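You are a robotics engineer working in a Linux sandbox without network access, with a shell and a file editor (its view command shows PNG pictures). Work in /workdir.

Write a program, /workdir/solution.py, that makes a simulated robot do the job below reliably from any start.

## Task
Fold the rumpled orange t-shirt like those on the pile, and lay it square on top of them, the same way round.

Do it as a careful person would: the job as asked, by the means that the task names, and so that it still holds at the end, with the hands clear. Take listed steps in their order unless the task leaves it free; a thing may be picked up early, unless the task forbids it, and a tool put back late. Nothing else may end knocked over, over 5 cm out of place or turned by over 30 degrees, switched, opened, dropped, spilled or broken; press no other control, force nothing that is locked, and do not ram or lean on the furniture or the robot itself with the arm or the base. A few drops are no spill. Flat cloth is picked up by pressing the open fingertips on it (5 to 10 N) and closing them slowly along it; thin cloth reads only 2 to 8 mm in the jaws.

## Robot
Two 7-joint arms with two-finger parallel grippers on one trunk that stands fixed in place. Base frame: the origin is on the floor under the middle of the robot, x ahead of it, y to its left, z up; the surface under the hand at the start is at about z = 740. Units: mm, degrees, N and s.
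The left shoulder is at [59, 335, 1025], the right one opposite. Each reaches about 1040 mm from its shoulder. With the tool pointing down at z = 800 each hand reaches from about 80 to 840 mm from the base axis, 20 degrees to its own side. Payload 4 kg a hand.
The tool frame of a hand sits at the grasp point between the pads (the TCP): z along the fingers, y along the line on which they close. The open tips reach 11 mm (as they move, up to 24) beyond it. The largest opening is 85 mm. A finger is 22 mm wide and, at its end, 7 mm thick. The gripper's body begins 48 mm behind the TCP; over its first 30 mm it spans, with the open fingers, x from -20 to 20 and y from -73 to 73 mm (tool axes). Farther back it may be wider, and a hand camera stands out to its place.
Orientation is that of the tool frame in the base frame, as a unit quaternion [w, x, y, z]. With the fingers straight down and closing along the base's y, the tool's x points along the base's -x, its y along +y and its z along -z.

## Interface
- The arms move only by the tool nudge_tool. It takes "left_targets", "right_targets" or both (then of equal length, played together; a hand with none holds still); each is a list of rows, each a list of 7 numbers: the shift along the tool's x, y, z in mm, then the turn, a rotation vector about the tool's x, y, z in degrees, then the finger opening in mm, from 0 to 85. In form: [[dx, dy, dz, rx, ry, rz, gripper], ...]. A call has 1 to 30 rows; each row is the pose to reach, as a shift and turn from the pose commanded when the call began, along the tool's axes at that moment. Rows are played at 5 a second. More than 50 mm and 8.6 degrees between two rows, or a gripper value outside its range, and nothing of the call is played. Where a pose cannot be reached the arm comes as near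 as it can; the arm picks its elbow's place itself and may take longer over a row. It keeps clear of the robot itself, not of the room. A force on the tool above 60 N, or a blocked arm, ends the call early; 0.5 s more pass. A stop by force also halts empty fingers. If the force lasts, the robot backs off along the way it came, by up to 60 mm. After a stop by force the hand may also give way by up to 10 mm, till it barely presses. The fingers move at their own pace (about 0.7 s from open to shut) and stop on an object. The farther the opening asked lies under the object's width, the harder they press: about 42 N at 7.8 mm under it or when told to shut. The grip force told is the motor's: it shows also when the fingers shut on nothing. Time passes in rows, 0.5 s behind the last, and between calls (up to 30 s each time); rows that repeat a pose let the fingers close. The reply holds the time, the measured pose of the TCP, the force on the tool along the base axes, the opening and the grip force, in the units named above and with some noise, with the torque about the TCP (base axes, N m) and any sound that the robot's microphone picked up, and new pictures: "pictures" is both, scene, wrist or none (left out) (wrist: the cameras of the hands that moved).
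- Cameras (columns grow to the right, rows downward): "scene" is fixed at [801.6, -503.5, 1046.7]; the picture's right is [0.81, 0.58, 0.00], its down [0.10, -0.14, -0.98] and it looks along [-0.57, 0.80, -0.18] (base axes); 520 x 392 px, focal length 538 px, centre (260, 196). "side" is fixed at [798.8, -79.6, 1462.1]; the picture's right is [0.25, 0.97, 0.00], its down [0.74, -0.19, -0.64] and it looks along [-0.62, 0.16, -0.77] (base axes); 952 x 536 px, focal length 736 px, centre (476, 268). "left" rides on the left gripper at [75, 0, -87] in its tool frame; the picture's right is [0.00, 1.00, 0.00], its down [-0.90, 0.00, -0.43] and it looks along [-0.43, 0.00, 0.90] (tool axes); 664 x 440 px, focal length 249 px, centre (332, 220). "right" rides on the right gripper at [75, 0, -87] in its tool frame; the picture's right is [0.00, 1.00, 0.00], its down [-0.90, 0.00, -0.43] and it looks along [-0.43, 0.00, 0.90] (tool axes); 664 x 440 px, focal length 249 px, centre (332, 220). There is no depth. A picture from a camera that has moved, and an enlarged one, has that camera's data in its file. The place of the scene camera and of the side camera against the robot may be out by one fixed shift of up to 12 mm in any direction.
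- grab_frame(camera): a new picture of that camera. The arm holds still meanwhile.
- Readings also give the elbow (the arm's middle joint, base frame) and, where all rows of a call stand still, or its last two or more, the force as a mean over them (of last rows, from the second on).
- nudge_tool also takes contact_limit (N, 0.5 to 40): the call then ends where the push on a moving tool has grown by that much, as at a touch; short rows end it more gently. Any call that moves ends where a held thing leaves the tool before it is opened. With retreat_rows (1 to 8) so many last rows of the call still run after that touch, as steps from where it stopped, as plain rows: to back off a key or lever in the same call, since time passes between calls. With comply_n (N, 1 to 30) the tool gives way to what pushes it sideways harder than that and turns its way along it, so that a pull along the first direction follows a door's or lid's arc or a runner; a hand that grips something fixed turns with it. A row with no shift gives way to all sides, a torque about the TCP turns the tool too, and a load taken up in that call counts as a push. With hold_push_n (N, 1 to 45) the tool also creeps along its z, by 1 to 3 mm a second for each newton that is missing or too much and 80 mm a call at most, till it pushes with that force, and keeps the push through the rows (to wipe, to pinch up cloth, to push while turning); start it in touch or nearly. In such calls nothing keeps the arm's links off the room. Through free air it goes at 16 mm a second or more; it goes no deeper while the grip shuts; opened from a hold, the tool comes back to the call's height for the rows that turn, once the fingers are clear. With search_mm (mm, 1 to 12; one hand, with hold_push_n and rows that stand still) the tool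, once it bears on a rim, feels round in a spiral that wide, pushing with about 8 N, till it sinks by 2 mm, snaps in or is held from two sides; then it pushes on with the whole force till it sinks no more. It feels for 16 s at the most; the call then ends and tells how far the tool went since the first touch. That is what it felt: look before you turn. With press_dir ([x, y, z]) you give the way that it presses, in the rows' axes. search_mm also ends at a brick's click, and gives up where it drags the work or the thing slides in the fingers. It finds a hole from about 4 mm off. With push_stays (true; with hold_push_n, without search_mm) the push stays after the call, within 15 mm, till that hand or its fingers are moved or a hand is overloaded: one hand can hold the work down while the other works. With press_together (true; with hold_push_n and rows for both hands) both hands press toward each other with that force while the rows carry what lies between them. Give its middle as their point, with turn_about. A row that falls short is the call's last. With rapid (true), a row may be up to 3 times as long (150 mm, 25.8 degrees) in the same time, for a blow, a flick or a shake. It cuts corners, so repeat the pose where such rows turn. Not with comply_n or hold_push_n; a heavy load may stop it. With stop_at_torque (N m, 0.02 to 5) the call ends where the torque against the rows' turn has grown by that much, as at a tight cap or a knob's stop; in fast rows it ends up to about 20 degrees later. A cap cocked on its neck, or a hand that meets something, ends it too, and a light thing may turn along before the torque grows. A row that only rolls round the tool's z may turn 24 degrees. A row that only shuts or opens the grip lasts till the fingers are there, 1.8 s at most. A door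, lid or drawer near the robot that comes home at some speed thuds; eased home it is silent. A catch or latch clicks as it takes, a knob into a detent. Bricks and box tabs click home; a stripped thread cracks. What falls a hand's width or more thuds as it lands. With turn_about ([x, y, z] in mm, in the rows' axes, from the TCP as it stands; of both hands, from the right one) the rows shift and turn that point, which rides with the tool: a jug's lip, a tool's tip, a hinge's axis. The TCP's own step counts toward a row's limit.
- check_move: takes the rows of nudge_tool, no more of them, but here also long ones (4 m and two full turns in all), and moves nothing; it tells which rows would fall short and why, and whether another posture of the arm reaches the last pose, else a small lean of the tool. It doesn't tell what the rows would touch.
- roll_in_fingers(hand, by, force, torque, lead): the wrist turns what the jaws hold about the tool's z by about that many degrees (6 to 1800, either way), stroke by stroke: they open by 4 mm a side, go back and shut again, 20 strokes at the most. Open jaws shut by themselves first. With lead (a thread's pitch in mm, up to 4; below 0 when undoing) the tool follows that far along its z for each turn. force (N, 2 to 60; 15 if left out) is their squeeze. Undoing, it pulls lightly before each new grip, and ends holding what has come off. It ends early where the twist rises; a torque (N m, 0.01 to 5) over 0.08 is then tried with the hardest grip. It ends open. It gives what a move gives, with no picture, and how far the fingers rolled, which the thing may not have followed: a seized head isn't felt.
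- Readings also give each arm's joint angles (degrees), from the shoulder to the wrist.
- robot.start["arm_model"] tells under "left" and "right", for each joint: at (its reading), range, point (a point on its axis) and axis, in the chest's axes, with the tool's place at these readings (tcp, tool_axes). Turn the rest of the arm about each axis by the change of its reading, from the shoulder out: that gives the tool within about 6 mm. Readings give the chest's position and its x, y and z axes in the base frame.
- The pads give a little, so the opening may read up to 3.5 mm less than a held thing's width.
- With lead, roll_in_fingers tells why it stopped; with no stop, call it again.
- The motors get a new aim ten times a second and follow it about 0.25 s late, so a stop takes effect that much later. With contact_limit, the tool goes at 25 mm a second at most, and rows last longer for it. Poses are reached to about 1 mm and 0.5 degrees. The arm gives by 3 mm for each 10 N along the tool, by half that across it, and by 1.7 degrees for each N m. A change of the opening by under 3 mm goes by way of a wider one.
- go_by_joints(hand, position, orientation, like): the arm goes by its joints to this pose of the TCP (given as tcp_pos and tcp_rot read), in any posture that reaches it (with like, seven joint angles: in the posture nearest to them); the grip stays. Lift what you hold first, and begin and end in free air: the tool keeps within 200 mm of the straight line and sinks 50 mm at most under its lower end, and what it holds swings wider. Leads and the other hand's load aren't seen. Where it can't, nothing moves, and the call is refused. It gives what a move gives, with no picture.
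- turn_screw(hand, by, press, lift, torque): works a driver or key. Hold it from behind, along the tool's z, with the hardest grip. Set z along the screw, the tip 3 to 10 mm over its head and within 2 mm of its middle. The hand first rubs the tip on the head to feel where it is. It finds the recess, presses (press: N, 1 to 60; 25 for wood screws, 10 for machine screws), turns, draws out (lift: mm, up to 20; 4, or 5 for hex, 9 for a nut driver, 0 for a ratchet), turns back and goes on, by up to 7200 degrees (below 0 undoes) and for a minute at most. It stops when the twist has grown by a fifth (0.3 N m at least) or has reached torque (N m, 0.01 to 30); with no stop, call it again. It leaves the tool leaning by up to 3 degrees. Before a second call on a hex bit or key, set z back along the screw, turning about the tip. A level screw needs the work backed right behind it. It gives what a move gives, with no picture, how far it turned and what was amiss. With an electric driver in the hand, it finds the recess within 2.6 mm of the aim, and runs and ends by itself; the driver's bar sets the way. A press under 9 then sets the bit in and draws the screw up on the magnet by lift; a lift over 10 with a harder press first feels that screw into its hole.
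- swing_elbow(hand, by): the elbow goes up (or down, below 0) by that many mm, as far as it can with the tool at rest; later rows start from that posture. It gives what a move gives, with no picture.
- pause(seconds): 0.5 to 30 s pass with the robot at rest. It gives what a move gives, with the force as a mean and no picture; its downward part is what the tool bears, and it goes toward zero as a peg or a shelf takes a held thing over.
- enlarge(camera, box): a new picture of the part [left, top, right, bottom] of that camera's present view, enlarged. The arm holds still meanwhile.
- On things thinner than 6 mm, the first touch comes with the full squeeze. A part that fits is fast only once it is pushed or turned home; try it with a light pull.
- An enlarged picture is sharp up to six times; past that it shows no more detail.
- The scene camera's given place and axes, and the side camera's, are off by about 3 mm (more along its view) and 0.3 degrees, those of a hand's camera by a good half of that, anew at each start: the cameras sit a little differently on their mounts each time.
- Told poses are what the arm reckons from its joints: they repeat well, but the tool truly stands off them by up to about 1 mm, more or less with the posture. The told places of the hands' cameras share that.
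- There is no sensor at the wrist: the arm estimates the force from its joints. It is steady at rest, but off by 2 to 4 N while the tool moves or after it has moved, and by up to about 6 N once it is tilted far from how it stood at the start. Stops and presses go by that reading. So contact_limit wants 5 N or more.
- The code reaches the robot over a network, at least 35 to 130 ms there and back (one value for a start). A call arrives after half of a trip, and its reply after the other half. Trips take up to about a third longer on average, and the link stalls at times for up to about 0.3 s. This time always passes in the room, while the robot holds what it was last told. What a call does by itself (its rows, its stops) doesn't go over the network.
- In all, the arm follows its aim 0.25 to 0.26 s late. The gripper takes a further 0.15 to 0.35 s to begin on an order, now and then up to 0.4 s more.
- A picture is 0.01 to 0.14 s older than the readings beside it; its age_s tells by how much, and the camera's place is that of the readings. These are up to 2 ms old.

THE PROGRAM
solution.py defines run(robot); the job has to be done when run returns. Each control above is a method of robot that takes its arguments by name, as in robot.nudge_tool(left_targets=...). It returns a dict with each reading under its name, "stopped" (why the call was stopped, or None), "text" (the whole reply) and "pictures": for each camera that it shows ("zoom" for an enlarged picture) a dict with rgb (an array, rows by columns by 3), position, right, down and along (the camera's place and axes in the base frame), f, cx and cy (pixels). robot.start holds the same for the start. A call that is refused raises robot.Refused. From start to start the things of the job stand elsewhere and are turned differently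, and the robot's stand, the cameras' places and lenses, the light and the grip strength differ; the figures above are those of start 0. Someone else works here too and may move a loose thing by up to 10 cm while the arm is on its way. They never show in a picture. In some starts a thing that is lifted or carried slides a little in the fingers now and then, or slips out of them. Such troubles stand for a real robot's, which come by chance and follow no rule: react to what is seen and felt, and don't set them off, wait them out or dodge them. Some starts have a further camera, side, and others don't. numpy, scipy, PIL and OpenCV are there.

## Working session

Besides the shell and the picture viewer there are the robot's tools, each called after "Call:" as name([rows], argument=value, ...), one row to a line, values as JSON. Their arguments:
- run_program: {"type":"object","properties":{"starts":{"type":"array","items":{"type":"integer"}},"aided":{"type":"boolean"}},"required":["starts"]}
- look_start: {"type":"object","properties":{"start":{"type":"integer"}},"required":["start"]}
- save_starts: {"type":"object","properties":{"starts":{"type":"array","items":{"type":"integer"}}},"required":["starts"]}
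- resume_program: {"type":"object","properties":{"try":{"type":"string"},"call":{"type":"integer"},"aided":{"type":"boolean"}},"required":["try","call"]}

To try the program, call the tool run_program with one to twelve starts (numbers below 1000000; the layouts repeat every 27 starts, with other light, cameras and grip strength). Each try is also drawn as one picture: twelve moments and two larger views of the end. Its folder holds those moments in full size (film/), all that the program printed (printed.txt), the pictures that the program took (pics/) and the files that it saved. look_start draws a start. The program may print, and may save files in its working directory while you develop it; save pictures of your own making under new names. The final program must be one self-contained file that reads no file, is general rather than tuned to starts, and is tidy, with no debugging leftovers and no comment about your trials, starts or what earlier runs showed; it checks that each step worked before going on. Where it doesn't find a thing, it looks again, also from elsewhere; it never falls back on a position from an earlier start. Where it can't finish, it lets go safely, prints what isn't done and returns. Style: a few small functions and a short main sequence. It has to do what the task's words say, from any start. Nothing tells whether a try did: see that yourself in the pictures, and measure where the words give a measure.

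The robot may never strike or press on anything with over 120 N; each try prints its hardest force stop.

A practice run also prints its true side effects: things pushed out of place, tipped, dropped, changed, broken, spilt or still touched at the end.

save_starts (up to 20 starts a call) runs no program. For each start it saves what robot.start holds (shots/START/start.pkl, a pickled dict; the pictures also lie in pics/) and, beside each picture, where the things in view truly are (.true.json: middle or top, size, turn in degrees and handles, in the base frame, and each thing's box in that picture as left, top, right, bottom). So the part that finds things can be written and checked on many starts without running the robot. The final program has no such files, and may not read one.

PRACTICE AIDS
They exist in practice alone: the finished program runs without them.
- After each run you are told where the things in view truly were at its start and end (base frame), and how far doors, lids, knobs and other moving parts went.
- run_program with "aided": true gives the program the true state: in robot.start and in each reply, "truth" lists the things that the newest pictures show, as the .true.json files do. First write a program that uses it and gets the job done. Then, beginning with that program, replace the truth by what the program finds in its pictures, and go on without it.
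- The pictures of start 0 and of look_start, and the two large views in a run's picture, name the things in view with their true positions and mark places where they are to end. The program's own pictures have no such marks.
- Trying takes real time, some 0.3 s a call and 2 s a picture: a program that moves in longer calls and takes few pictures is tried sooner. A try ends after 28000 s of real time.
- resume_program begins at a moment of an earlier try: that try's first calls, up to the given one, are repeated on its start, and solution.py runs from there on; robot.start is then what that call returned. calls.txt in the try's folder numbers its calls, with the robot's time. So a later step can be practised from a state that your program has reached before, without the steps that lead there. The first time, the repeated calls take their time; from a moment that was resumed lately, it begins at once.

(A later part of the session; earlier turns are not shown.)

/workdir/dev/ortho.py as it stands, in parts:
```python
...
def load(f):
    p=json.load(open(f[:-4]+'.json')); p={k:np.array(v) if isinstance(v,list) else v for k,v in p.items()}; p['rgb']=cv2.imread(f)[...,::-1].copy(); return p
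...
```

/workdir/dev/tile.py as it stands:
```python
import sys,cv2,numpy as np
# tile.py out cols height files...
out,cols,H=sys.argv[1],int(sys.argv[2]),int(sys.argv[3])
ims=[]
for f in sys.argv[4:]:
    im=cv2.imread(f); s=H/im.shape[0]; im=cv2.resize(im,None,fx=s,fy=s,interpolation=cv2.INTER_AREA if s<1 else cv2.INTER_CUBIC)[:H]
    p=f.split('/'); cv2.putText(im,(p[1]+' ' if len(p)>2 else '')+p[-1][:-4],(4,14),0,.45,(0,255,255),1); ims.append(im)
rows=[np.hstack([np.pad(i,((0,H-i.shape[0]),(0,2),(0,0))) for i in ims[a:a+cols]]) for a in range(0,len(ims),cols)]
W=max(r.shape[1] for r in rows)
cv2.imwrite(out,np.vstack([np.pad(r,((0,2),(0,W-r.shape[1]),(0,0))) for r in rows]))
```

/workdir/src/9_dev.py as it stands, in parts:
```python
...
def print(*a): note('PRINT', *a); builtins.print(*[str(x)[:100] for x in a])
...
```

```bash
cd /workdir && ls runs | tr '\n' ' '; echo; cat dev/strip.py; cat dev/ed.py; cat dev/mock.py; for s in 1 3 5; do echo == $s; grep -n "PRINT" runs/017_start$s/log.txt; tail -n 22 runs/017_start$s/log.txt | cut -c1-200; done
```

```text
003_start0 004_start0 004_start13 004_start21 004_start22 005_start22 006_start22 007_start22 008_start22 009_start22 010_start22 011_start22 012_start22 013_start22 014_start0 014_start1 014_start11 014_start15 014_start24 014_start3 014_start4 014_start6 015_start24 016_start0 016_start1 016_start11 016_start12 016_start14 016_start15 016_start16 016_start26 016_start3 016_start4 016_start5 016_start8 017_start0 017_start1 017_start11 017_start14 017_start15 017_start16 017_start26 017_start3 017_start5 017_start8 
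import sys,glob,cv2,numpy as np
# strip.py scale cols first last runs...
sc,cols,a,b=float(sys.argv[1]),int(sys.argv[2]),int(sys.argv[3]),int(sys.argv[4])
rows=[]; flow=cols<0; cols=abs(cols); allims=[]
for pat in sys.argv[5:]:
  for R in sorted(glob.glob('/workdir/runs/'+pat),key=lambda r:(r.split('_start')[0],int(r.split('start')[1]))):
    ims=[cv2.resize(cv2.imread(f),None,fx=sc,fy=sc,interpolation=cv2.INTER_AREA) for f in sorted(glob.glob(R+'/o[0-9]*.png'))[a:b or None]]
    if not ims: continue
    cv2.putText(ims[0],R.split('start')[1],(2,14),0,.5,(0,255,255),2)
    if flow: allims+=ims; continue
    for i in range(0,len(ims),cols): rows.append(np.hstack(ims[i:i+cols]))
for i in range(0,len(allims),cols): rows.append(np.hstack(allims[i:i+cols]))
W=max(r.shape[1] for r in rows)
cv2.imwrite('/workdir/v/a.png',np.vstack([np.pad(r,((0,2),(0,W-r.shape[1]),(0,0))) for r in rows]))
import re,glob
def sub(old,new,count=1):
    hits=[p for p in glob.glob('/workdir/src/*.py') if old in open(p).read()]
    assert len(hits)==1,(old,hits); s=open(hits[0]).read(); assert count==0 or s.count(old)==count,(old,s.count(old))
    open(hits[0],'w').write(s.replace(old,new))
def put(name,text):
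    """replace the def `name` (top level or method) by text"""
    for p in sorted(glob.glob('/workdir/src/[1-4]*.py')):
        s=open(p).read(); m=re.search(r'^( *)def %s\(.*\n(?:\1 +.*\n|\n(?=\n*\1 +\S))*'%name,s,re.M)
        if m: open(p,'w').write(s[:m.start()]+(text.lstrip('\n') if text else '')+(s[m.end():] if text else s[m.end():].lstrip('\n'))); return
    raise KeyError(name)
import sys,glob,os,numpy as np; os.makedirs('/tmp/mock',exist_ok=True); os.chdir('/tmp/mock'); sys.path[:0]=['/workdir','/workdir/dev']
import solution; from ortho import load
from scipy.spatial.transform import Rotation as R
class Done(BaseException): pass
class Robot:
    class Refused(Exception): pass
    def __init__(s,run,slip,seed):
        s.pics={h:[f for f in sorted(glob.glob(f'/workdir/runs/{run}/pics/*_{h}.png')) if '/000_' not in f] for h in ('left','right')}
        s.p={'left':np.array([500,200,1050.]),'right':np.array([500,-200,1050.])}; s.R={h:R.from_quat([0,1,0,0]) for h in s.p}; s.w={h:85. for h in s.p}; s.t=0; s.slip=slip; s.rng=np.random.default_rng(seed); s.start=s.rep()
    def rep(s,stopped=None):
        d=dict(time=s.t,stopped=stopped,text='')
        for h in s.p: d.update({h+'_tcp_pos':list(s.p[h]),h+'_tcp_rot':list(np.roll(s.R[h].as_quat(),1)),h+'_gripper_width':s.w[h],h+'_gripper_force':10*(s.w[h]<10),h+'_wrist_force':[0,0,0],h+'_joint angles':solution.EASY_POSTURE})
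        return d
    def nudge_tool(s,**k):
        f=3 if k.get('rapid') else 1; stopped=None
        assert len({len(k[h+'_targets']) for h in s.p if h+'_targets' in k})==1
        for h in s.p:
            if h+'_targets' not in k: continue
            rows=np.array([[0]*7]+k[h+'_targets']); assert 2<=len(rows)<=31 and np.isfinite(rows).all() and (rows[:,6]>=0).all() and (rows[:,6]<=85).all()
            Q=R.from_rotvec(rows[:,3:6],degrees=True)
            assert np.linalg.norm(np.diff(rows[:,:3],axis=0),axis=1).max()<=50*f and np.degrees((Q[:-1].inv()*Q[1:]).magnitude()).max()<=8.6*f,'step'
            assert (s.p[h]+s.R[h].apply(rows[:,:3]+Q.apply([0,0,24])))[:,2].min()>738,'table'
            s.p[h]=s.p[h]+s.R[h].apply(rows[-1,:3]); s.R[h]=s.R[h]*Q[-1]; s.w[h]=rows[-1,6] or (s.w[h] if s.w[h]<8 else 7.)
            if s.w[h]==7 and s.rng.random()<s.slip: s.w[h]=0; stopped='the held thing left the tool'
        s.t+=len(rows)/5; return s.rep(stopped)
    def go_by_joints(s,hand,position,orientation,like): s.p[hand]=np.array(position); s.R[hand]=R.from_quat(np.roll(orientation,-1)); return s.rep()
    def pause(s,seconds): return s.rep()
    def grab_frame(s,camera):
        if not s.pics[camera]: raise Done
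        return dict(s.rep(),pictures={camera:load(s.pics[camera].pop(0))})
if os.path.exists('log.txt'): os.remove('log.txt')
for k,a in enumerate(sys.argv[1:]):
    run,_,slip=a.partition(':')
    try: solution.run(Robot(run,float(slip or 0),k)); print(a,'returned')
    except Done: print(a,'out of pictures')
os.system("grep -s -A25 CRASH log.txt | grep -v '\\^' | tail -8")
== 1
238:[197|947|93] PRINT Setback: the fingers shut on nothing
      r: [ 450 -668 1180    0    4   -4   85] F[-1.0, 1.7, 1.5] w85.1 g0.0 q[-22, 29, 46, 44, -24, 107, 54]
[188|914|88]  . nudge ['rapid']  
      l: [ 446   27 1231    0   15    0   85] F[0.2, -1.2, 1.8] w85.1 g0.1 q[35, 20, -18, 46, 18, 104, -46] 
      r: [ 446 -291 1232    0   14    0   85] F[-0.7, 1.6, -0.6] w85.1 g0.0 q[32, 1, 26, 69, 1, 96, -6]
[188|915|90] LOOK 9 {'lies_open': 0.49, 'top_z': 787.0}
[188|915|90] edges 1 [89. 90. 90. 90. 92. 95. 97. 97. 93.]
[192|918|91]  . nudge ['rapid']  
      l: [301 -37 841  88  -1  -8  36] F[-1.7, -1.5, 1.5] w36.0 g0.0 q[70, 28, 24, 111, -25, 41, -118] 
      r: [ 308 -204  841  -93   -4    7   36] F[-1.0, 2.0, 1.7] w36.3 g0.1 q[22, 15, 6, 131, -15, 37, -97]
[193|921|92]  . nudge   
      l: [302 -49 750  87  -1  -8  36] F[-1.9, -1.7, 2.6] w35.6 g0.0 q[64, 39, 15, 113, -34, 27, -109] 
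      r: [ 305 -196  750  -93   -4    7   36] F[-2.1, 2.0, 2.3] w36.3 g0.0 q[18, 31, -2, 137, -26, 15, -87]
[197|947|93]  . nudge ['hold_push_n']  
      l: [303 -51 745  87   0  -8   0] F[0.3, 0.3, 7.4] w0.0 g21.3 q[64, 40, 15, 113, -35, 26, -109] 
      r: [ 305 -195  744  -92   -3    7    0] F[-0.9, 0.1, 9.2] w3.6 g25.9 q[17, 32, -4, 138, -26, 13, -86]
[197|947|93] PRINT Setback: the fingers shut on nothing
[199|967|94]  . nudge   
      l: [303 -51 746  87  -1  -8  32] F[-0.5, -0.2, 0.4] w32.0 g0.0 q[64, 39, 15, 113, -35, 27, -109] 
      r: [ 305 -195  746  -92   -3    7   32] F[-0.8, 1.2, 2.1] w31.7 g0.1 q[17, 31, -4, 138, -26, 13, -87]
[200|974|95]  . nudge   
      l: [301 -51 820  87   0  -8  32] F[-2.3, -0.8, -0.7] w32.0 g0.0 q[70, 31, 22, 110, -28, 38, -116] 
      r: [ 305 -195  820  -92   -3    7   32] F[-0.3, 2.1, 1.1] w31.7 g0.1 q[26, 18, 7, 133, -18, 31, -95]
== 3
241:[207|970|94] PRINT Setback: the fingers shut on nothing
      r: [ 451 -380 1178    0    0    0   85] F[0.6, -2.8, 0.0] w85.2 g0.1 q[-3, 12, 6, 64, -2, 104, 9]
[199|930|89]  . nudge ['rapid']  
      l: [ 448  360 1230    0   14    0   85] F[0.1, -0.2, 0.4] w85.2 g0.0 q[24, 1, 31, 69, -2, 96, 6] 
      r: [ 447   43 1230    0   17    3   85] F[-0.1, -1.0, 0.7] w85.2 g0.0 q[46, 25, -10, 38, 17, 104, -50]
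[199|933|91] LOOK 9 {'lies_open': 0.51, 'top_z': 778.0}
[199|933|91] edges 1 [ 91.  92.  93.  95. 100.  99.  96.  97.  96.]
[202|936|92]  . nudge ['rapid']  
      l: [309 290 842  91  -5  -8  36] F[0.3, -1.2, 0.0] w36.4 g0.0 q[7, 14, 10, 132, -16, 40, -75] 
      r: [304 121 841 -89   0   8  36] F[0.9, -1.2, 2.7] w36.4 g0.0 q[79, 36, 32, 98, -32, 48, -122]
[204|942|93]  . nudge   
      l: [303 278 751  91  -5  -8  36] F[-0.7, -0.5, 1.4] w36.4 g0.0 q[3, 30, 2, 139, -29, 18, -64] 
      r: [308 130 749 -89   0   8  36] F[0.4, -2.8, 0.8] w36.4 g0.1 q[75, 46, 26, 99, -38, 37, -116]
[207|970|94]  . nudge ['hold_push_n']  
      l: [302 276 744  91  -5  -8   0] F[0.6, -1.1, 5.7] w0.0 g30.5 q[2, 31, 1, 139, -30, 16, -64] 
      r: [307 132 745 -89   0   8   0] F[1.4, -1.4, 6.5] w3.2 g37.8 q[76, 46, 26, 99, -39, 37, -116]
[207|970|94] PRINT Setback: the fingers shut on nothing
[209|989|95]  . nudge   
      l: [302 277 746  91  -5  -8  32] F[-0.4, -0.6, 2.9] w32.0 g0.0 q[3, 31, 1, 139, -29, 17, -64] 
      r: [307 133 746 -89   0   8  32] F[0.1, -1.1, 1.5] w32.4 g0.1 q[76, 46, 26, 99, -39, 37, -116]
[210|993|96]  . nudge   
      l: [301 277 820  91  -5  -8  32] F[-0.3, -0.4, -0.4] w32.0 g0.1 q[11, 17, 12, 136, -20, 34, -74] 
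      r: [308 131 819 -89   0   8  32] F[1.5, 0.7, 1.1] w32.4 g0.0 q[79, 39, 31, 97, -33, 46, -121]
== 5
238:[197|903|93] PRINT Setback: the fingers shut on nothing
      r: [ 451 -646 1181    0    4   -3   85] F[-1.4, 1.7, -0.7] w85.1 g0.1 q[-18, 28, 47, 46, -23, 108, 52]
[185|846|88]  . nudge ['rapid']  
      l: [ 446   50 1230    0   14    0   85] F[-0.6, 1.9, 1.5] w84.9 g0.1 q[29, 19, -24, 48, 19, 105, -45] 
      r: [ 446 -270 1229    0   14    0   85] F[-1.6, 2.6, 0.0] w85.1 g0.0 q[35, 1, 25, 69, 2, 96, -10]
[185|848|90] LOOK 9 {'lies_open': 0.51, 'top_z': 783.0}
[185|848|90] edges 1 [ 94.  95.  96.  95. 100. 101.  98. 100. 101.]
[188|850|91]  . nudge ['rapid']  
      l: [296 -20 842  91   0  -8  36] F[-1.3, 0.8, 3.1] w36.1 g0.1 q[70, 26, 24, 114, -24, 38, -122] 
      r: [ 305 -189  841  -89   -3    6   36] F[-0.8, -0.9, -0.6] w36.1 g0.2 q[30, 15, 10, 131, -16, 37, -96]
[190|853|92]  . nudge   
      l: [295 -34 749  91   0  -8  36] F[0.8, 0.7, 1.2] w36.1 g0.1 q[63, 38, 14, 117, -34, 24, -112] 
      r: [ 300 -179  750  -89   -4    7   36] F[-3.0, -2.4, -0.6] w36.3 g0.0 q[23, 31, 0, 137, -29, 15, -84]
[197|903|93]  . nudge ['hold_push_n']  
      l: [297 -35 745  91   0  -8   0] F[1.6, 1.2, 7.6] w0.5 g38.5 q[62, 38, 13, 117, -35, 23, -112] 
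      r: [ 301 -178  745  -89   -3    7    0] F[-1.5, 1.3, 10.5] w3.7 g39.2 q[22, 32, -2, 137, -30, 13, -83]
[197|903|93] PRINT Setback: the fingers shut on nothing
[200|927|94]  . nudge   
      l: [297 -34 746  91   0  -8  32] F[-0.4, 0.8, 1.5] w32.0 g0.1 q[62, 38, 13, 117, -35, 23, -112] 
      r: [ 301 -177  746  -89   -3    7   32] F[-0.8, 0.2, 0.0] w31.5 g0.1 q[22, 31, -2, 137, -30, 13, -83]
[201|933|95]  . nudge   
      l: [296 -35 820  91   0  -9  32] F[-0.1, 2.0, 1.7] w32.0 g0.1 q[69, 29, 22, 114, -28, 35, -119] 
      r: [ 301 -179  819  -89   -3    7   32] F[-3.0, 1.6, -2.7] w31.5 g0.0 q[31, 18, 10, 133, -21, 31, -92]
```

```bash
cd /workdir && rm -f v/a.png; python3 dev/tile.py v/a.png 5 400 runs/017_start1/o09.png runs/017_start3/o09.png runs/017_start5/o09.png $(for s in 0 11 16 26 8 14 15; do f=$(grep -B1 "edges 1" runs/017_start$s/log.txt | grep LOOK | tail -1 | awk '{printf "%02d",$3}'); echo runs/017_start$s/o$f.png; done); grep -h "edges" runs/017_start*/log.txt | awk 'NR%2==0'
```

```text
[141|706|61] edges -1 [ 94.  96.  98. 102. 105. 107. 107. 101.  98.]
[169|805|79] edges 1 [ 91.  95.  96. 100. 102. 100.  99.  91.  97.]
[161|811|72] edges -1 [91. 91. 94. 94. 98. 98. 97. 93. 91.]
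[188|915|90] edges 1 [89. 90. 90. 90. 92. 95. 97. 97. 93.]
[162|751|72] edges -1 [ 97.  99. 102. 102. 103. 106. 106. 101.  97.]
[189|856|90] edges 1 [ 87.  89.  90.  96.  99. 109. 110. 111. 107.]
[130|610|62] edges -1 [ 94.  96.  96.  98. 102. 103. 103.  99.  89.]
[163|718|81] edges 1 [ 88.  90.  92.  94.  96.  99. 101.  95.  97.]
[137|607|62] edges -1 [ 97.  96. 102. 105. 108. 109. 103.  98.  93.]
[167|711|80] edges 1 [89. 91. 90. 87. 90. 91. 91. 90. 87.]
[132|637|61] edges -1 [89. 95. 97. 97. 99. 93. 95. 93. 86.]
[161|742|79] edges 1 [87. 87. 87. 87. 91. 95. 95. 95. 94.]
[158|721|72] edges -1 [100. 100. 102. 102. 104. 102. 100.  97.  93.]
[187|834|90] edges 1 [ 90.  96. 100. 102. 106. 106.  98. 101. 101.]
[171|823|73] edges -1 [ 89.  92.  93.  96.  98.  97. 100. 103.  98.]
[199|933|91] edges 1 [ 91.  92.  93.  95. 100.  99.  96.  97.  96.]
[157|733|72] edges -1 [90. 91. 94. 97. 98. 97. 96. 97. 92.]
[185|848|90] edges 1 [ 94.  95.  96.  95. 100. 101.  98. 100. 101.]
[143|671|62] edges -1 [ 97. 101. 103. 104. 106. 102.  98.  94.  87.]
[176|769|81] edges 1 [ 91.  97. 102. 100. 100.  98.  96.  95.  95.]
```

View /workdir/v/a.png

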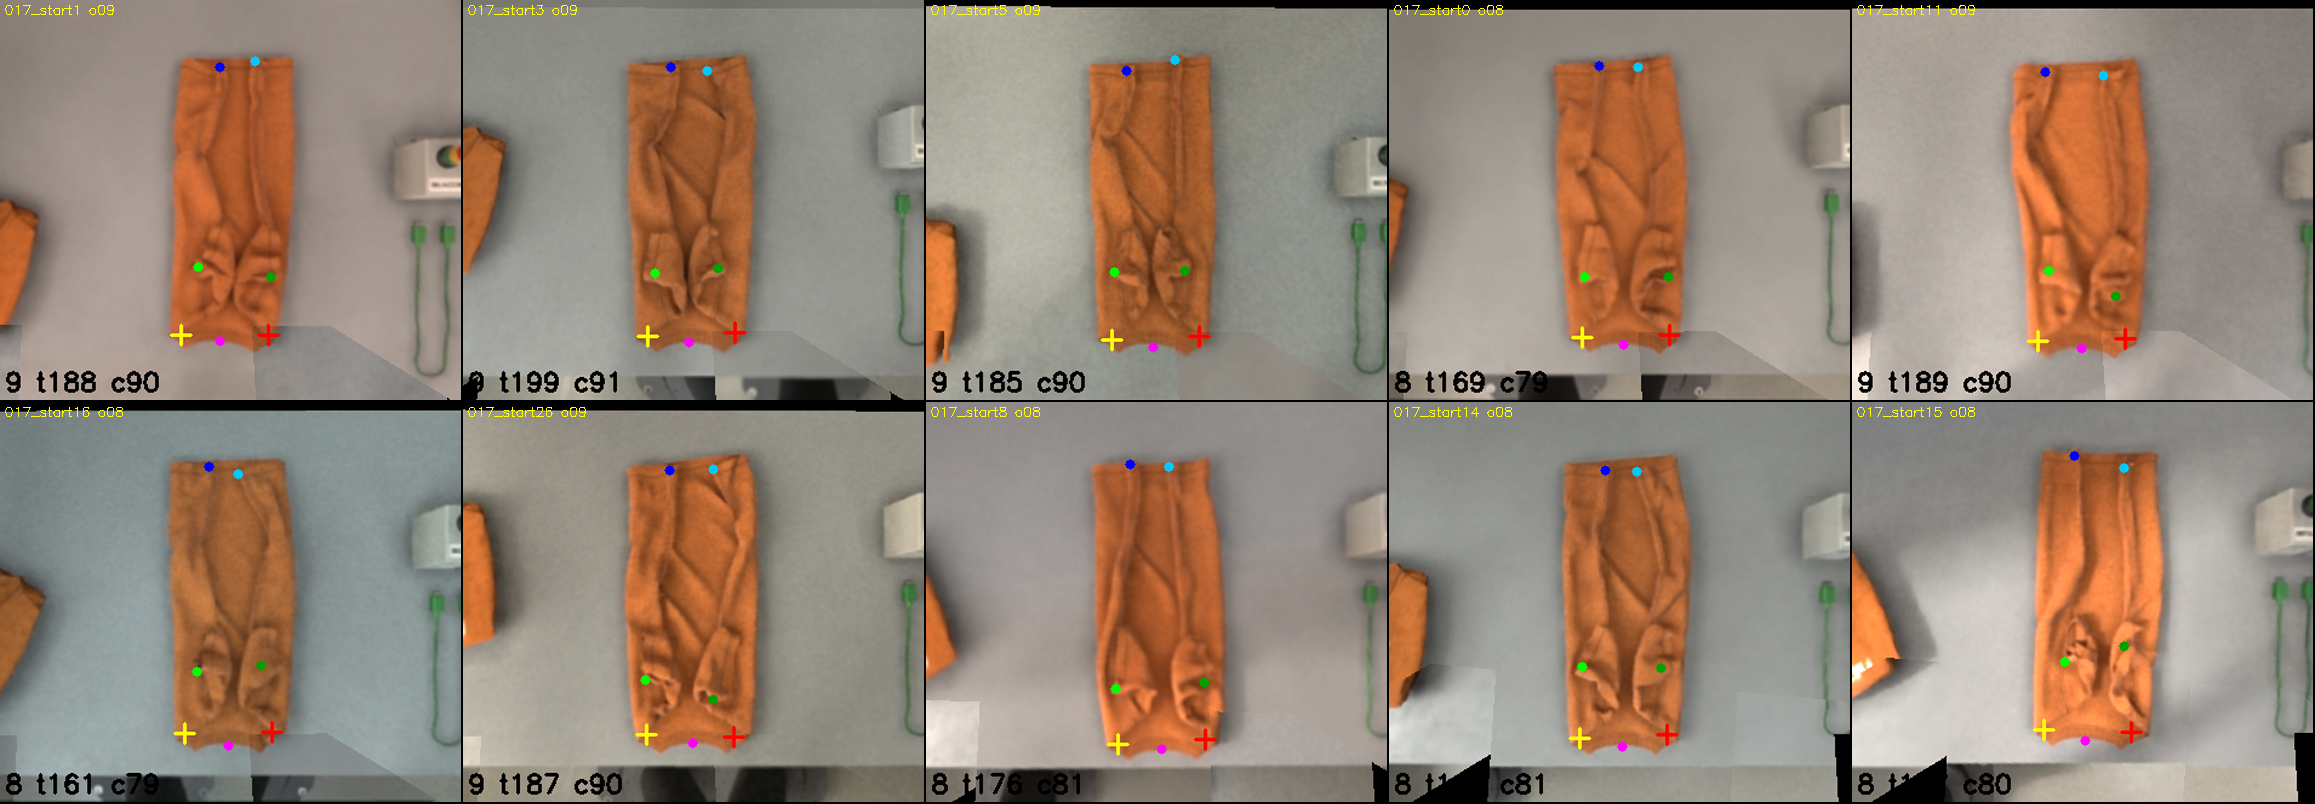

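```bash
cd /workdir && rm -f v/a.png; python3 dev/tile.py v/a.png 6 330 $(for s in 0 11 16 26; do ls runs/017_start$s/o*.png | tail -3; done) $(for s in 8 14 15; do f=$(grep LOOK runs/017_start$s/log.txt | tail -1 | awk '{printf "%02d",$3}'); echo runs/017_start$s/o$f.png; done); grep -h "result" runs/017_start*/log.txt | cut -c1-420; grep -h DOWN runs/017_start0/log.txt | tail -1
```

```text
[234|1203|102] result Packet(origin=([467.3, 372.9]), angle=-15.2, length=231.3, width=205.9, fullness=0.910) Packet(origin=([635.6, -88.9]), angle=2.960, length=223.6, width=212.1, fullness=0.857) Packet(origin=([472.1, 373. ]), angle=-15.5, length=234.6, width=221.5, fullness=0.870) [4.7 1.3]
[249|1123|113] result Packet(origin=([389. , 509.8]), angle=3.356, length=230.0, width=205.0, fullness=0.917) Packet(origin=([636.,  38.]), angle=-1.547, length=232.0, width=220.0, fullness=0.874) Packet(origin=([394.4, 505.7]), angle=5.516, length=233.3, width=220.7, fullness=0.872) [ 5.1 -4.4]
[220|1048|105] result Packet(origin=([507.4,  67.9]), angle=-6.352, length=231.4, width=206.1, fullness=0.907) Packet(origin=([ 722.4, -357.7]), angle=-0.085, length=154.1, width=200.0, fullness=0.745) Packet(origin=([490.5,  65. ]), angle=-6.590, length=249.4, width=207.1, fullness=0.919) [-16.5  -4.7]
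[226|1077|102] result Packet(origin=([477.7, 330.6]), angle=-26.6, length=224.1, width=199.5, fullness=0.913) Packet(origin=([ 637.9, -107.3]), angle=1.818, length=225.6, width=204.0, fullness=0.903) Packet(origin=([480.8, 329.9]), angle=-26.2, length=221.6, width=200.7, fullness=0.882) [3.1 0.9]
[247|1104|113] result Packet(origin=([597.1, 484.9]), angle=6.857, length=230.9, width=205.4, fullness=0.908) Packet(origin=([670.6,  64.7]), angle=1.705, length=224.8, width=231.4, fullness=0.883) Packet(origin=([596.5, 485.7]), angle=8.173, length=227.3, width=228.4, fullness=0.854) [-0.5  0.9]
[234|1203|102] DOWN 12 [Packet(origin=([472.1, 373. ]), angle=-15.5, length=234.6, width=221.5, fullness=0.870)] {'centre': [465.0, 379.0, 796.0], 'corners': [[340.0, 297.0, 803.0], [540.0, 254.0, 792.0], [600.0, 440.0, 797.0], [400.0, 516.0, 797.0]], 'top_z': 823.0, 'own_corners': [[576.0, 375.0, 791.0], [551.0, 307.0, 790.0], [447.0, 290.0, 792.0], [458.0, 483.0, 800.0]], 'lies_open': 0.28, 'neck': [583.0, 361.0, 789.0]}
```

View /workdir/v/a.png

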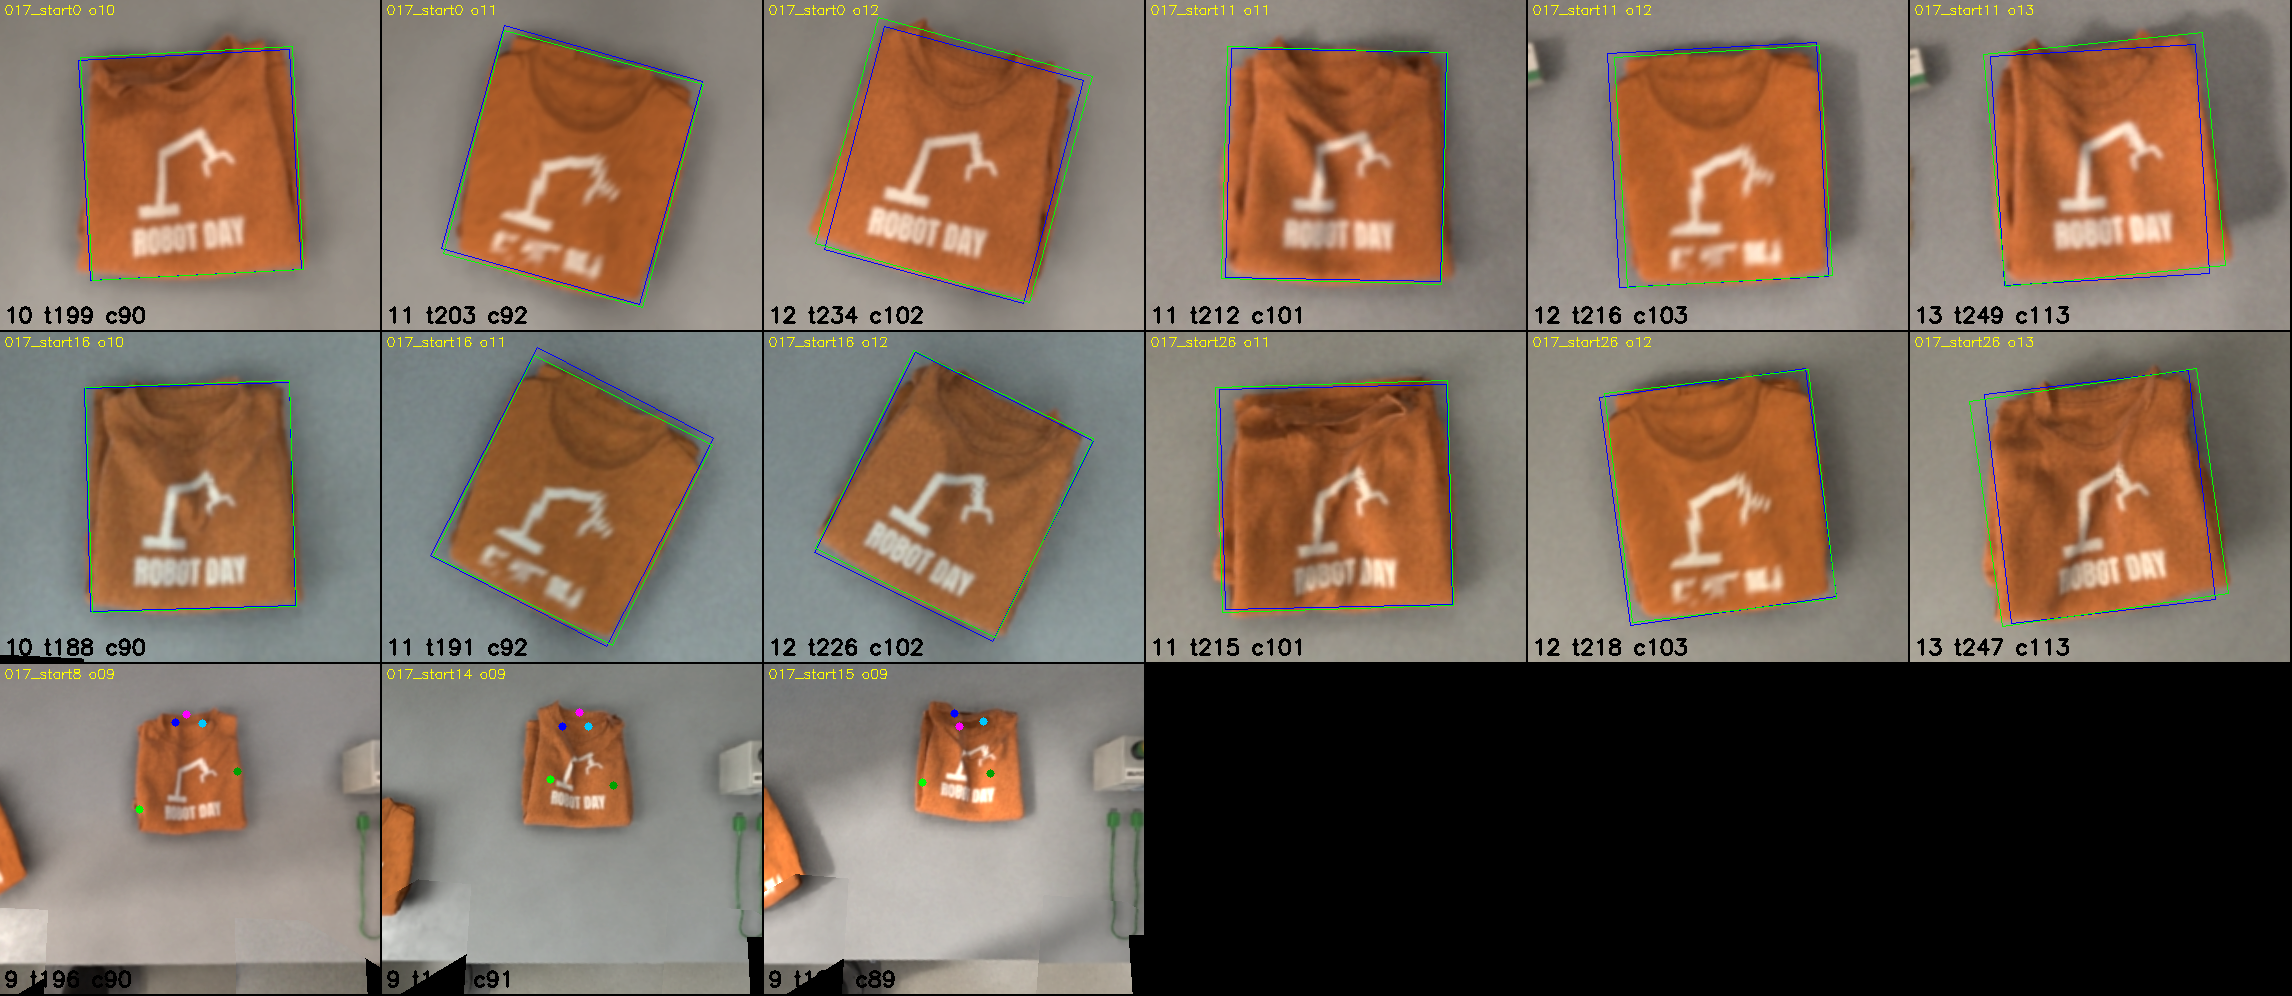

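```bash
cd /workdir && rm -f v/a.png; ls runs/017_start0 runs/017_start0/film | tr '\n' ' '; python3 dev/tile.py v/a.png 5 520 runs/017_start0/o0[45678].png runs/017_start11/o0[56789].png; for s in 0 11 16 26; do grep -h "LOOK\|DOWN" runs/017_start$s/log.txt | grep -o "top_z': [0-9]*" | awk '{printf "%s ",$2}'; echo; done
```

```text
runs/017_start0: calls.txt film film.png log.txt o01.pkl o01.png o02.pkl o02.png o03.pkl o03.png o04.pkl o04.png o05.pkl o05.png o06.pkl o06.png o07.pkl o07.png o08.pkl o08.png o09.pkl o09.png o10.png o11.png o12.png pics printed.txt solution.py  runs/017_start0/film: 00_0s.png 01_25s.png 02_38s.png 03_56s.png 04_77s.png 05_95s.png 06_112s.png 07_127s.png 08_155s.png 09_185s.png 10_207s.png 11_234s.png 810 782 771 771 772 774 776 779 788 788 788 823 
810 801 767 766 768 770 776 776 777 790 790 790 823 
810 799 773 773 779 776 775 783 785 785 785 826 
810 790 767 771 770 770 776 776 779 792 792 792 827 
```

View /workdir/v/a.png

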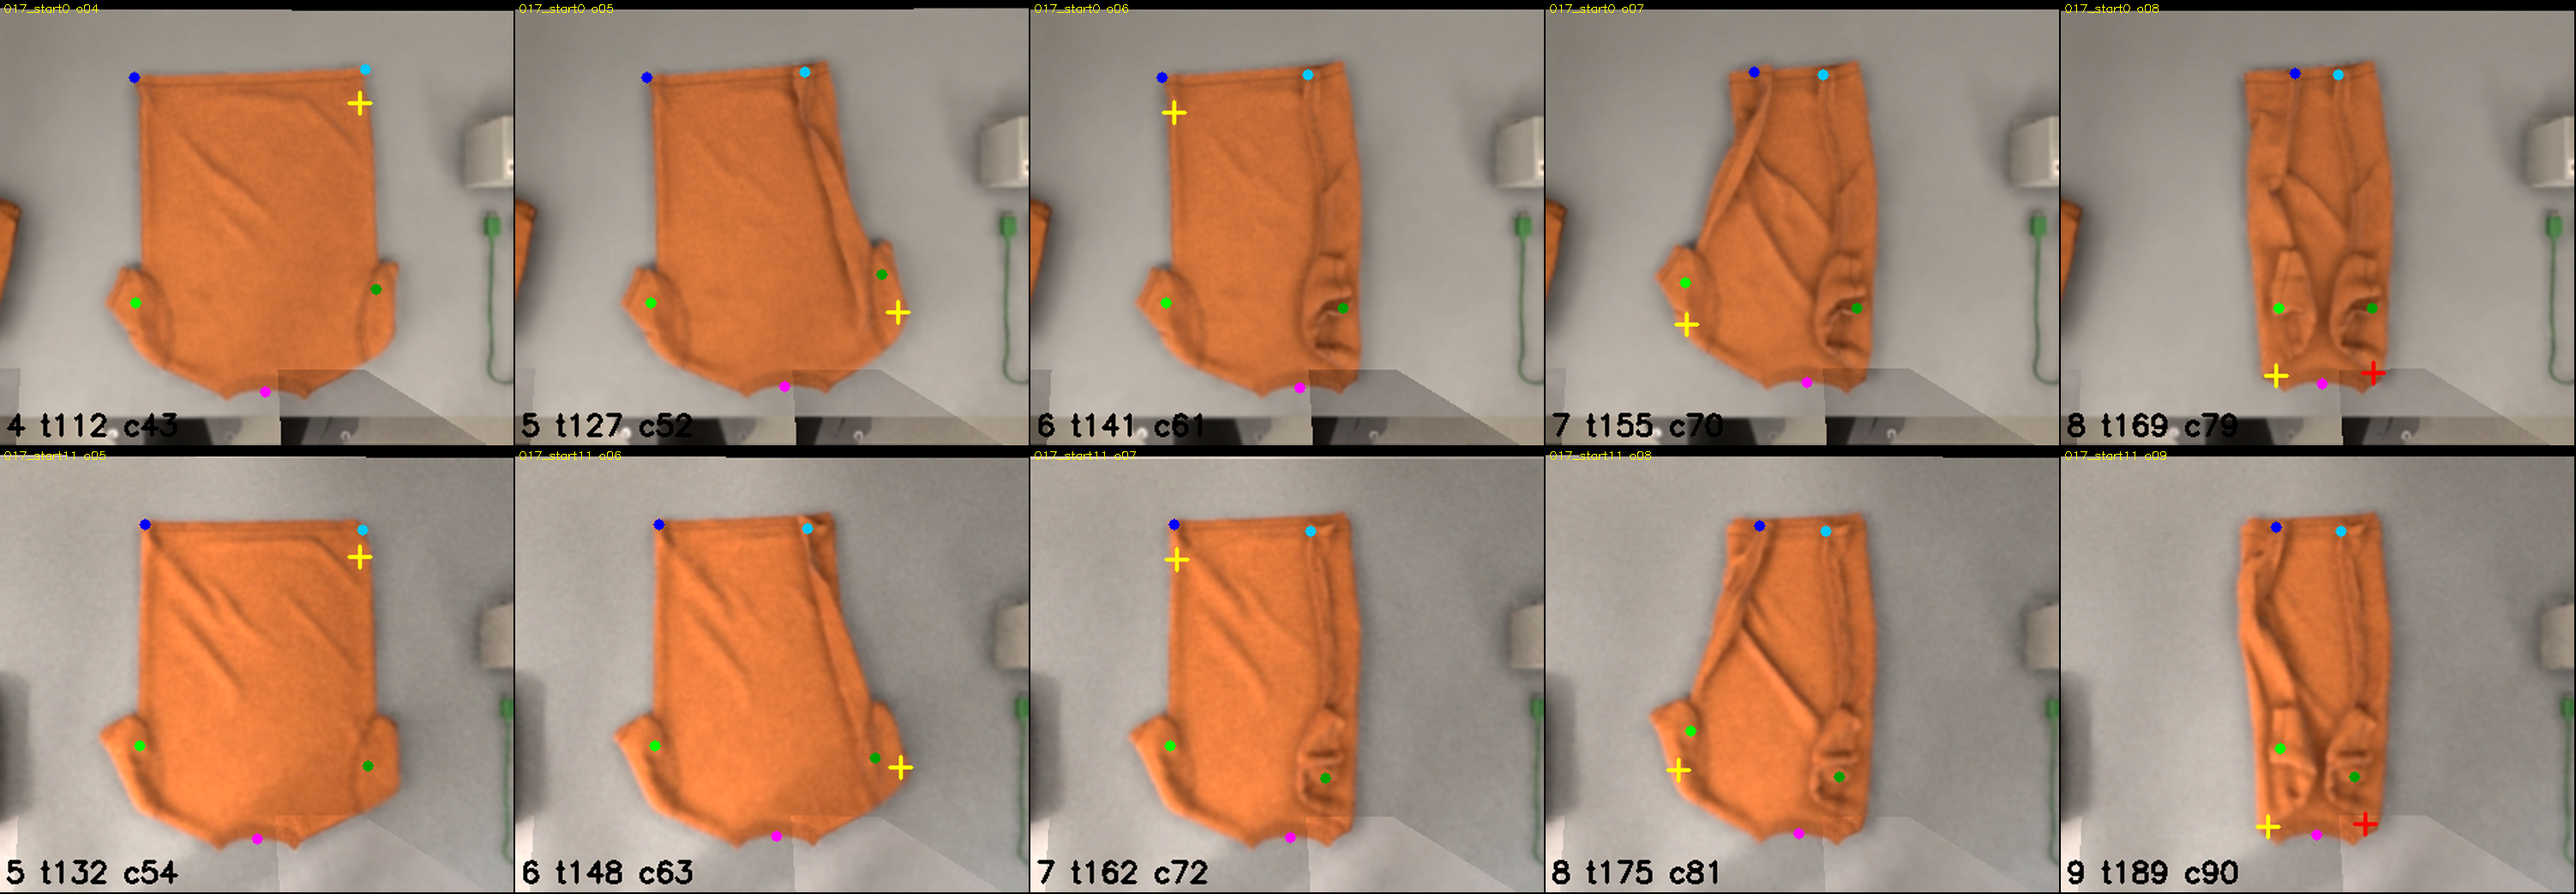

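```bash
cd /workdir && rm -f v/a.png; python3 -c "
from PIL import Image
for s in (0,16):
    im=Image.open(f'runs/017_start{s}/film.png'); print(im.size, Image.open(f'runs/017_start{s}/film/00_0s.png').size)
im=Image.open('runs/017_start0/film.png'); w,h=im.size
im.crop((0,int(h*0.55),w,h)).save('v/a.png')
"; cat runs/017_start0/printed.txt | cut -c1-600
```

```text
(1280, 1000) (640, 400)
(1280, 1000) (640, 400)
```

View /workdir/v/a.png

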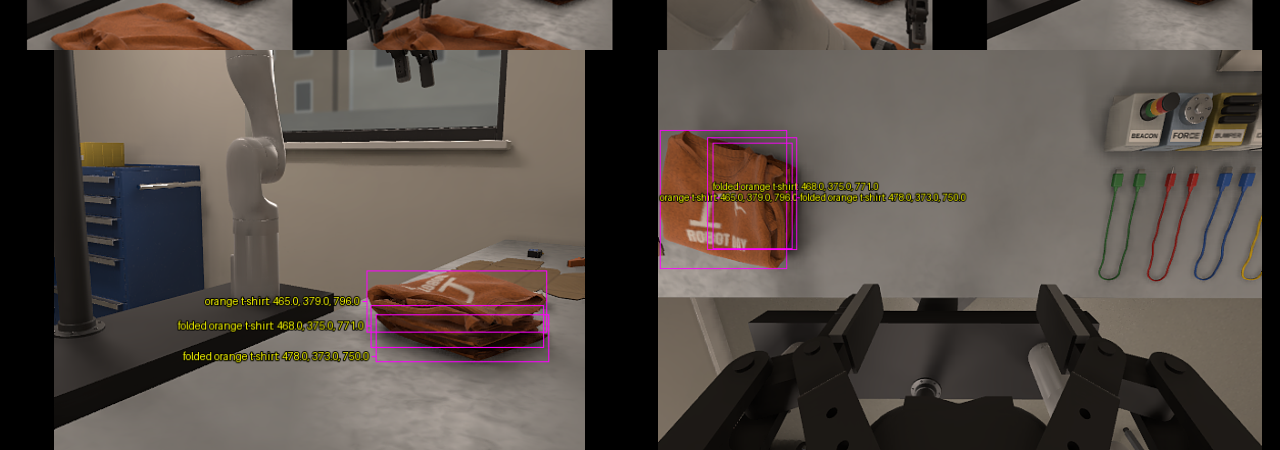

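```bash
cd /workdir && python3 -c "
import pickle
s=pickle.load(open('shots/0/start.pkl','rb'))
m=s['arm_model']['left']; print(m.keys() if isinstance(m,dict) else type(m))
for h in ('left','right'):
  for j in (s['arm_model'][h].get('joints') or []): print(h,j['at'],j['range'])
print(list(s.keys()))
"; grep -A2 "nudge" runs/017_start26/log.txt | tail -42 | cut -c1-130; cat dev/r1.py | head -30
```

```text
dict_keys(['at', 'range', 'point', 'axis', 'slides', 'tcp', 'tool_axes'])
['stopped', 'text', 'time', 'left_tcp_pos', 'left_tcp_rot', 'left_wrist_force', 'left_torque', 'left_gripper_width', 'left_gripper_force', 'left_joint angles', 'left_elbow', 'right_tcp_pos', 'right_tcp_rot', 'right_wrist_force', 'right_torque', 'right_gripper_width', 'right_gripper_force', 'right_joint angles', 'right_elbow', 'chest position', 'chest axes', 'pictures', 'arm_model']
[209|972|96]  . nudge   
      l: [777 135 842  90   6 -11  32] F[-0.8, -0.3, 0.0] w32.3 g0.1 q[15, 65, 19, 32, -28, 77, -94] 
      r: [775  -8 839 -90  10  15  32] F[0.9, -0.3, 0.1] w31.7 g0.1 q[26, 67, 26, 31, -37, 72, -100]
[212|974|97]  . nudge ['rapid']  
      l: [ 478  219 1228    0   14    0   85] F[-0.5, -0.4, -0.6] w85.1 g0.1 q[22, 8, 6, 62, 3, 97, -16] 
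      r: [ 478 -102 1229    0   14    0   85] F[-0.7, -1.3, -0.9] w85.1 g0.1 q[43, 16, 15, 51, 3, 101, -28]
--
[215|977|100]  . nudge ['rapid']  
      l: [ 589   65 1142    0   10    0   85] F[-1.7, -0.5, -0.1] w85.1 g0.0 q[30, 35, 3, 36, 3, 100, -27] 
      r: [ 450 -286 1140    0   10    0   85] F[0.5, 0.5, -0.8] w85.1 g0.0 q[27, 2, 21, 83, 0, 84, -6]
--
[218|980|102]  . nudge ['rapid']  
      l: [ 518  484 1138    0   10    0   85] F[-0.4, -0.6, -0.5] w85.1 g0.0 q[-14, 16, 11, 67, -7, 88, 24] 
      r: [ 451 -102 1141    0   10    0   85] F[0.3, 0.0, -1.4] w85.1 g0.0 q[44, 12, 14, 72, 2, 88, -31]
--
[223|983|104]  . nudge   
      l: [747 177 767  17  13 -42  60] F[-1.5, 0.0, 0.0] w60.7 g0.0 q[-10, 65, -8, 64, -47, 53, 20] 
      r: [755 -39 768 -13  10  43  60] F[0.5, 0.8, 0.1] w60.1 g0.1 q[4, 67, -5, 58, -50, 51, 14]
[225|989|105]  . nudge   
      l: [750 134 760  17  13 -42  60] F[0.1, 2.2, 3.9] w61.2 g0.1 q[-6, 66, -8, 65, -49, 50, 20] 
      r: [753   1 760 -13  10  42  60] F[-1.0, -1.8, 4.6] w60.5 g0.7 q[7, 69, -5, 56, -50, 49, 10]
[228|1007|106]  . nudge   
      l: [744 141 754  17  13 -43   0] F[-0.8, -0.6, 0.6] w5.3 g36.4 q[-7, 66, -8, 66, -50, 50, 22] 
      r: [749  -9 754 -13  10  43   0] F[0.4, 1.6, 1.6] w7.7 g21.2 q[7, 68, -4, 58, -52, 49, 14]
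[232|1028|107]  . nudge   
      l: [ 599  142 1017   17   14  -46    0] F[-0.7, -1.5, 0.8] w5.3 g35.6 q[-14, 29, -12, 92, -49, 59, 13] 
      r: [ 603  -18 1017  -13   11   47    0] F[-0.7, 0.4, 0.2] w7.3 g20.9 q[3, 31, -9, 87, -52, 53, 7]
[236|1055|108]  . nudge   
      l: [455 548 993  22  18 -45   0] F[-0.4, -0.3, 0.2] w5.3 g35.6 q[-55, 38, 2, 78, -39, 95, 42] 
      r: [474 390 994 -34  27  40   0] F[0.1, 1.6, -0.9] w7.3 g20.5 q[75, 45, 27, 68, -34, 24, -72]
[240|1087|109]  . nudge   
      l: [664 573 807  22  18 -45   0] F[-1.3, -0.7, -0.5] w5.3 g36.1 q[-43, 74, -1, 38, -44, 90, 30] 
      r: [682 414 808 -34  29  41   0] F[0.3, 0.7, -0.6] w7.3 g19.9 q[52, 79, 17, 28, -37, 26, -64]
[242|1095|110]  . nudge   
      l: [664 573 807  22  18 -45  30] F[-1.3, -0.3, -0.6] w29.9 g0.1 q[-43, 74, -1, 38, -44, 90, 30] 
      r: [682 414 807 -34  29  41  30] F[0.6, -0.2, 0.1] w29.9 g0.0 q[52, 79, 17, 28, -37, 26, -64]
[244|1102|111]  . nudge   
      l: [619 638 908  22  17 -39  30] F[-1.1, -1.0, -0.2] w29.9 g0.1 q[-48, 67, 1, 31, -40, 101, 25] 
      r: [655 341 908 -34  25  36  30] F[-0.1, 0.6, -0.3] w29.9 g0.0 q[52, 61, 18, 46, -37, 35, -60]
[247|1104|112]  . nudge ['rapid']  
      l: [ 518  485 1141    0   10    0   85] F[-1.9, 0.2, -0.5] w84.7 g0.0 q[-16, 16, 7, 67, -6, 88, 23] 
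      r: [ 450 -101 1138    0   10    0   85] F[1.6, 0.4, -1.2] w85.1 g0.0 q[53, 12, 26, 73, -1, 87, -29]
run0=run
def run(robot):
    if robot.start['time']<1: return run0(robot)
    bench=Bench(Arms(robot)); bench.middle=np.array([550,33.]); bench.pile=Packet(np.array([572.3,445.2]),14.2,228,207,.9); bench.pile_top=772
    packet=bench.look_down_on(fit_packet(*bench.look(height=15)),TABLE+15)
    stack(bench,packet)
```

```bash
cd /workdir && python3 -c "
import pickle
s=pickle.load(open('shots/0/start.pkl','rb'))
for h in ('left','right'): print(s['arm_model'][h]['range'])
"; ls dev; grep -h "bench" runs/017_start*/log.txt | cut -c1-170
```

```text
[[-175.0, 175.0], [-126.0, 126.0], [-175.0, 175.0], [2.0, 145.0], [-175.0, 175.0], [-117.0, 117.0], [-175.0, 175.0]]
[[-175.0, 175.0], [-126.0, 126.0], [-175.0, 175.0], [2.0, 145.0], [-175.0, 175.0], [-117.0, 117.0], [-175.0, 175.0]]
e1.py
e2.py
e3.py
e4.py
e5.py
e6.py
e7.py
e8.py
e9.py
ed.py
l8.sh
last.sh
lib0.py
lib1.py
lib2.py
mock.py
ortho.py
r1.py
strip.py
t1.py
t2.py
t3.py
t4.py
tile.py
[22|19|8] bench 244.0 -422.0 238.0 [516. -92.] Packet(origin=([468.9, 373.3]), angle=-15.5, length=232.2, width=206.3, fullness=0.902) 772.0
[22|20|8] bench 192.0 -424.0 162.0 [ 516. -131.] Packet(origin=([423.1, 302. ]), angle=-17.7, length=235.2, width=209.1, fullness=0.901) 770.0
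[20|18|8] bench 192.0 -300.0 398.0 [516.  30.] Packet(origin=([391.1, 514.5]), angle=2.856, length=234.5, width=209.9, fullness=0.918) 778.0
[18|17|8] bench 294.0 -648.0 -54.0 [ 550. -351.] Packet(origin=([508.1,  67. ]), angle=-6.519, length=230.8, width=206.2, fullness=0.905) 774.0
[21|18|8] bench 340.0 -598.0 -44.0 [ 596. -321.] Packet(origin=([558.4, 103.2]), angle=25.7, length=225.3, width=205.7, fullness=0.913) 774.0
[23|18|8] bench 244.0 -396.0 186.0 [ 516. -105.] Packet(origin=([481.4, 333.3]), angle=-27.1, length=233.9, width=198.5, fullness=0.906) 788.0
[22|19|8] bench 292.0 -244.0 362.0 [548.  59.] Packet(origin=([596.2, 486.6]), angle=8.002, length=230.2, width=208.1, fullness=0.906) 778.0
[20|16|8] bench 238.0 -88.0 492.0 [516. 202.] Packet(origin=([539.8, 628. ]), angle=-14.5, length=232.4, width=211.4, fullness=0.906) 778.0
[21|19|8] bench 196.0 -422.0 208.0 [ 516. -107.] Packet(origin=([381., 319.]), angle=-1.358, length=234.0, width=206.0, fullness=0.911) 774.0
[20|17|8] bench 292.0 -546.0 64.0 [ 548. -241.] Packet(origin=([526.9, 210.2]), angle=25.1, length=230.7, width=206.2, fullness=0.916) 778.0
```

```bash
cd /workdir && rm -f v/a.png; python3 dev/strip.py 0.55 -10 0 5 '017_*'
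```

```text
(no output)
```

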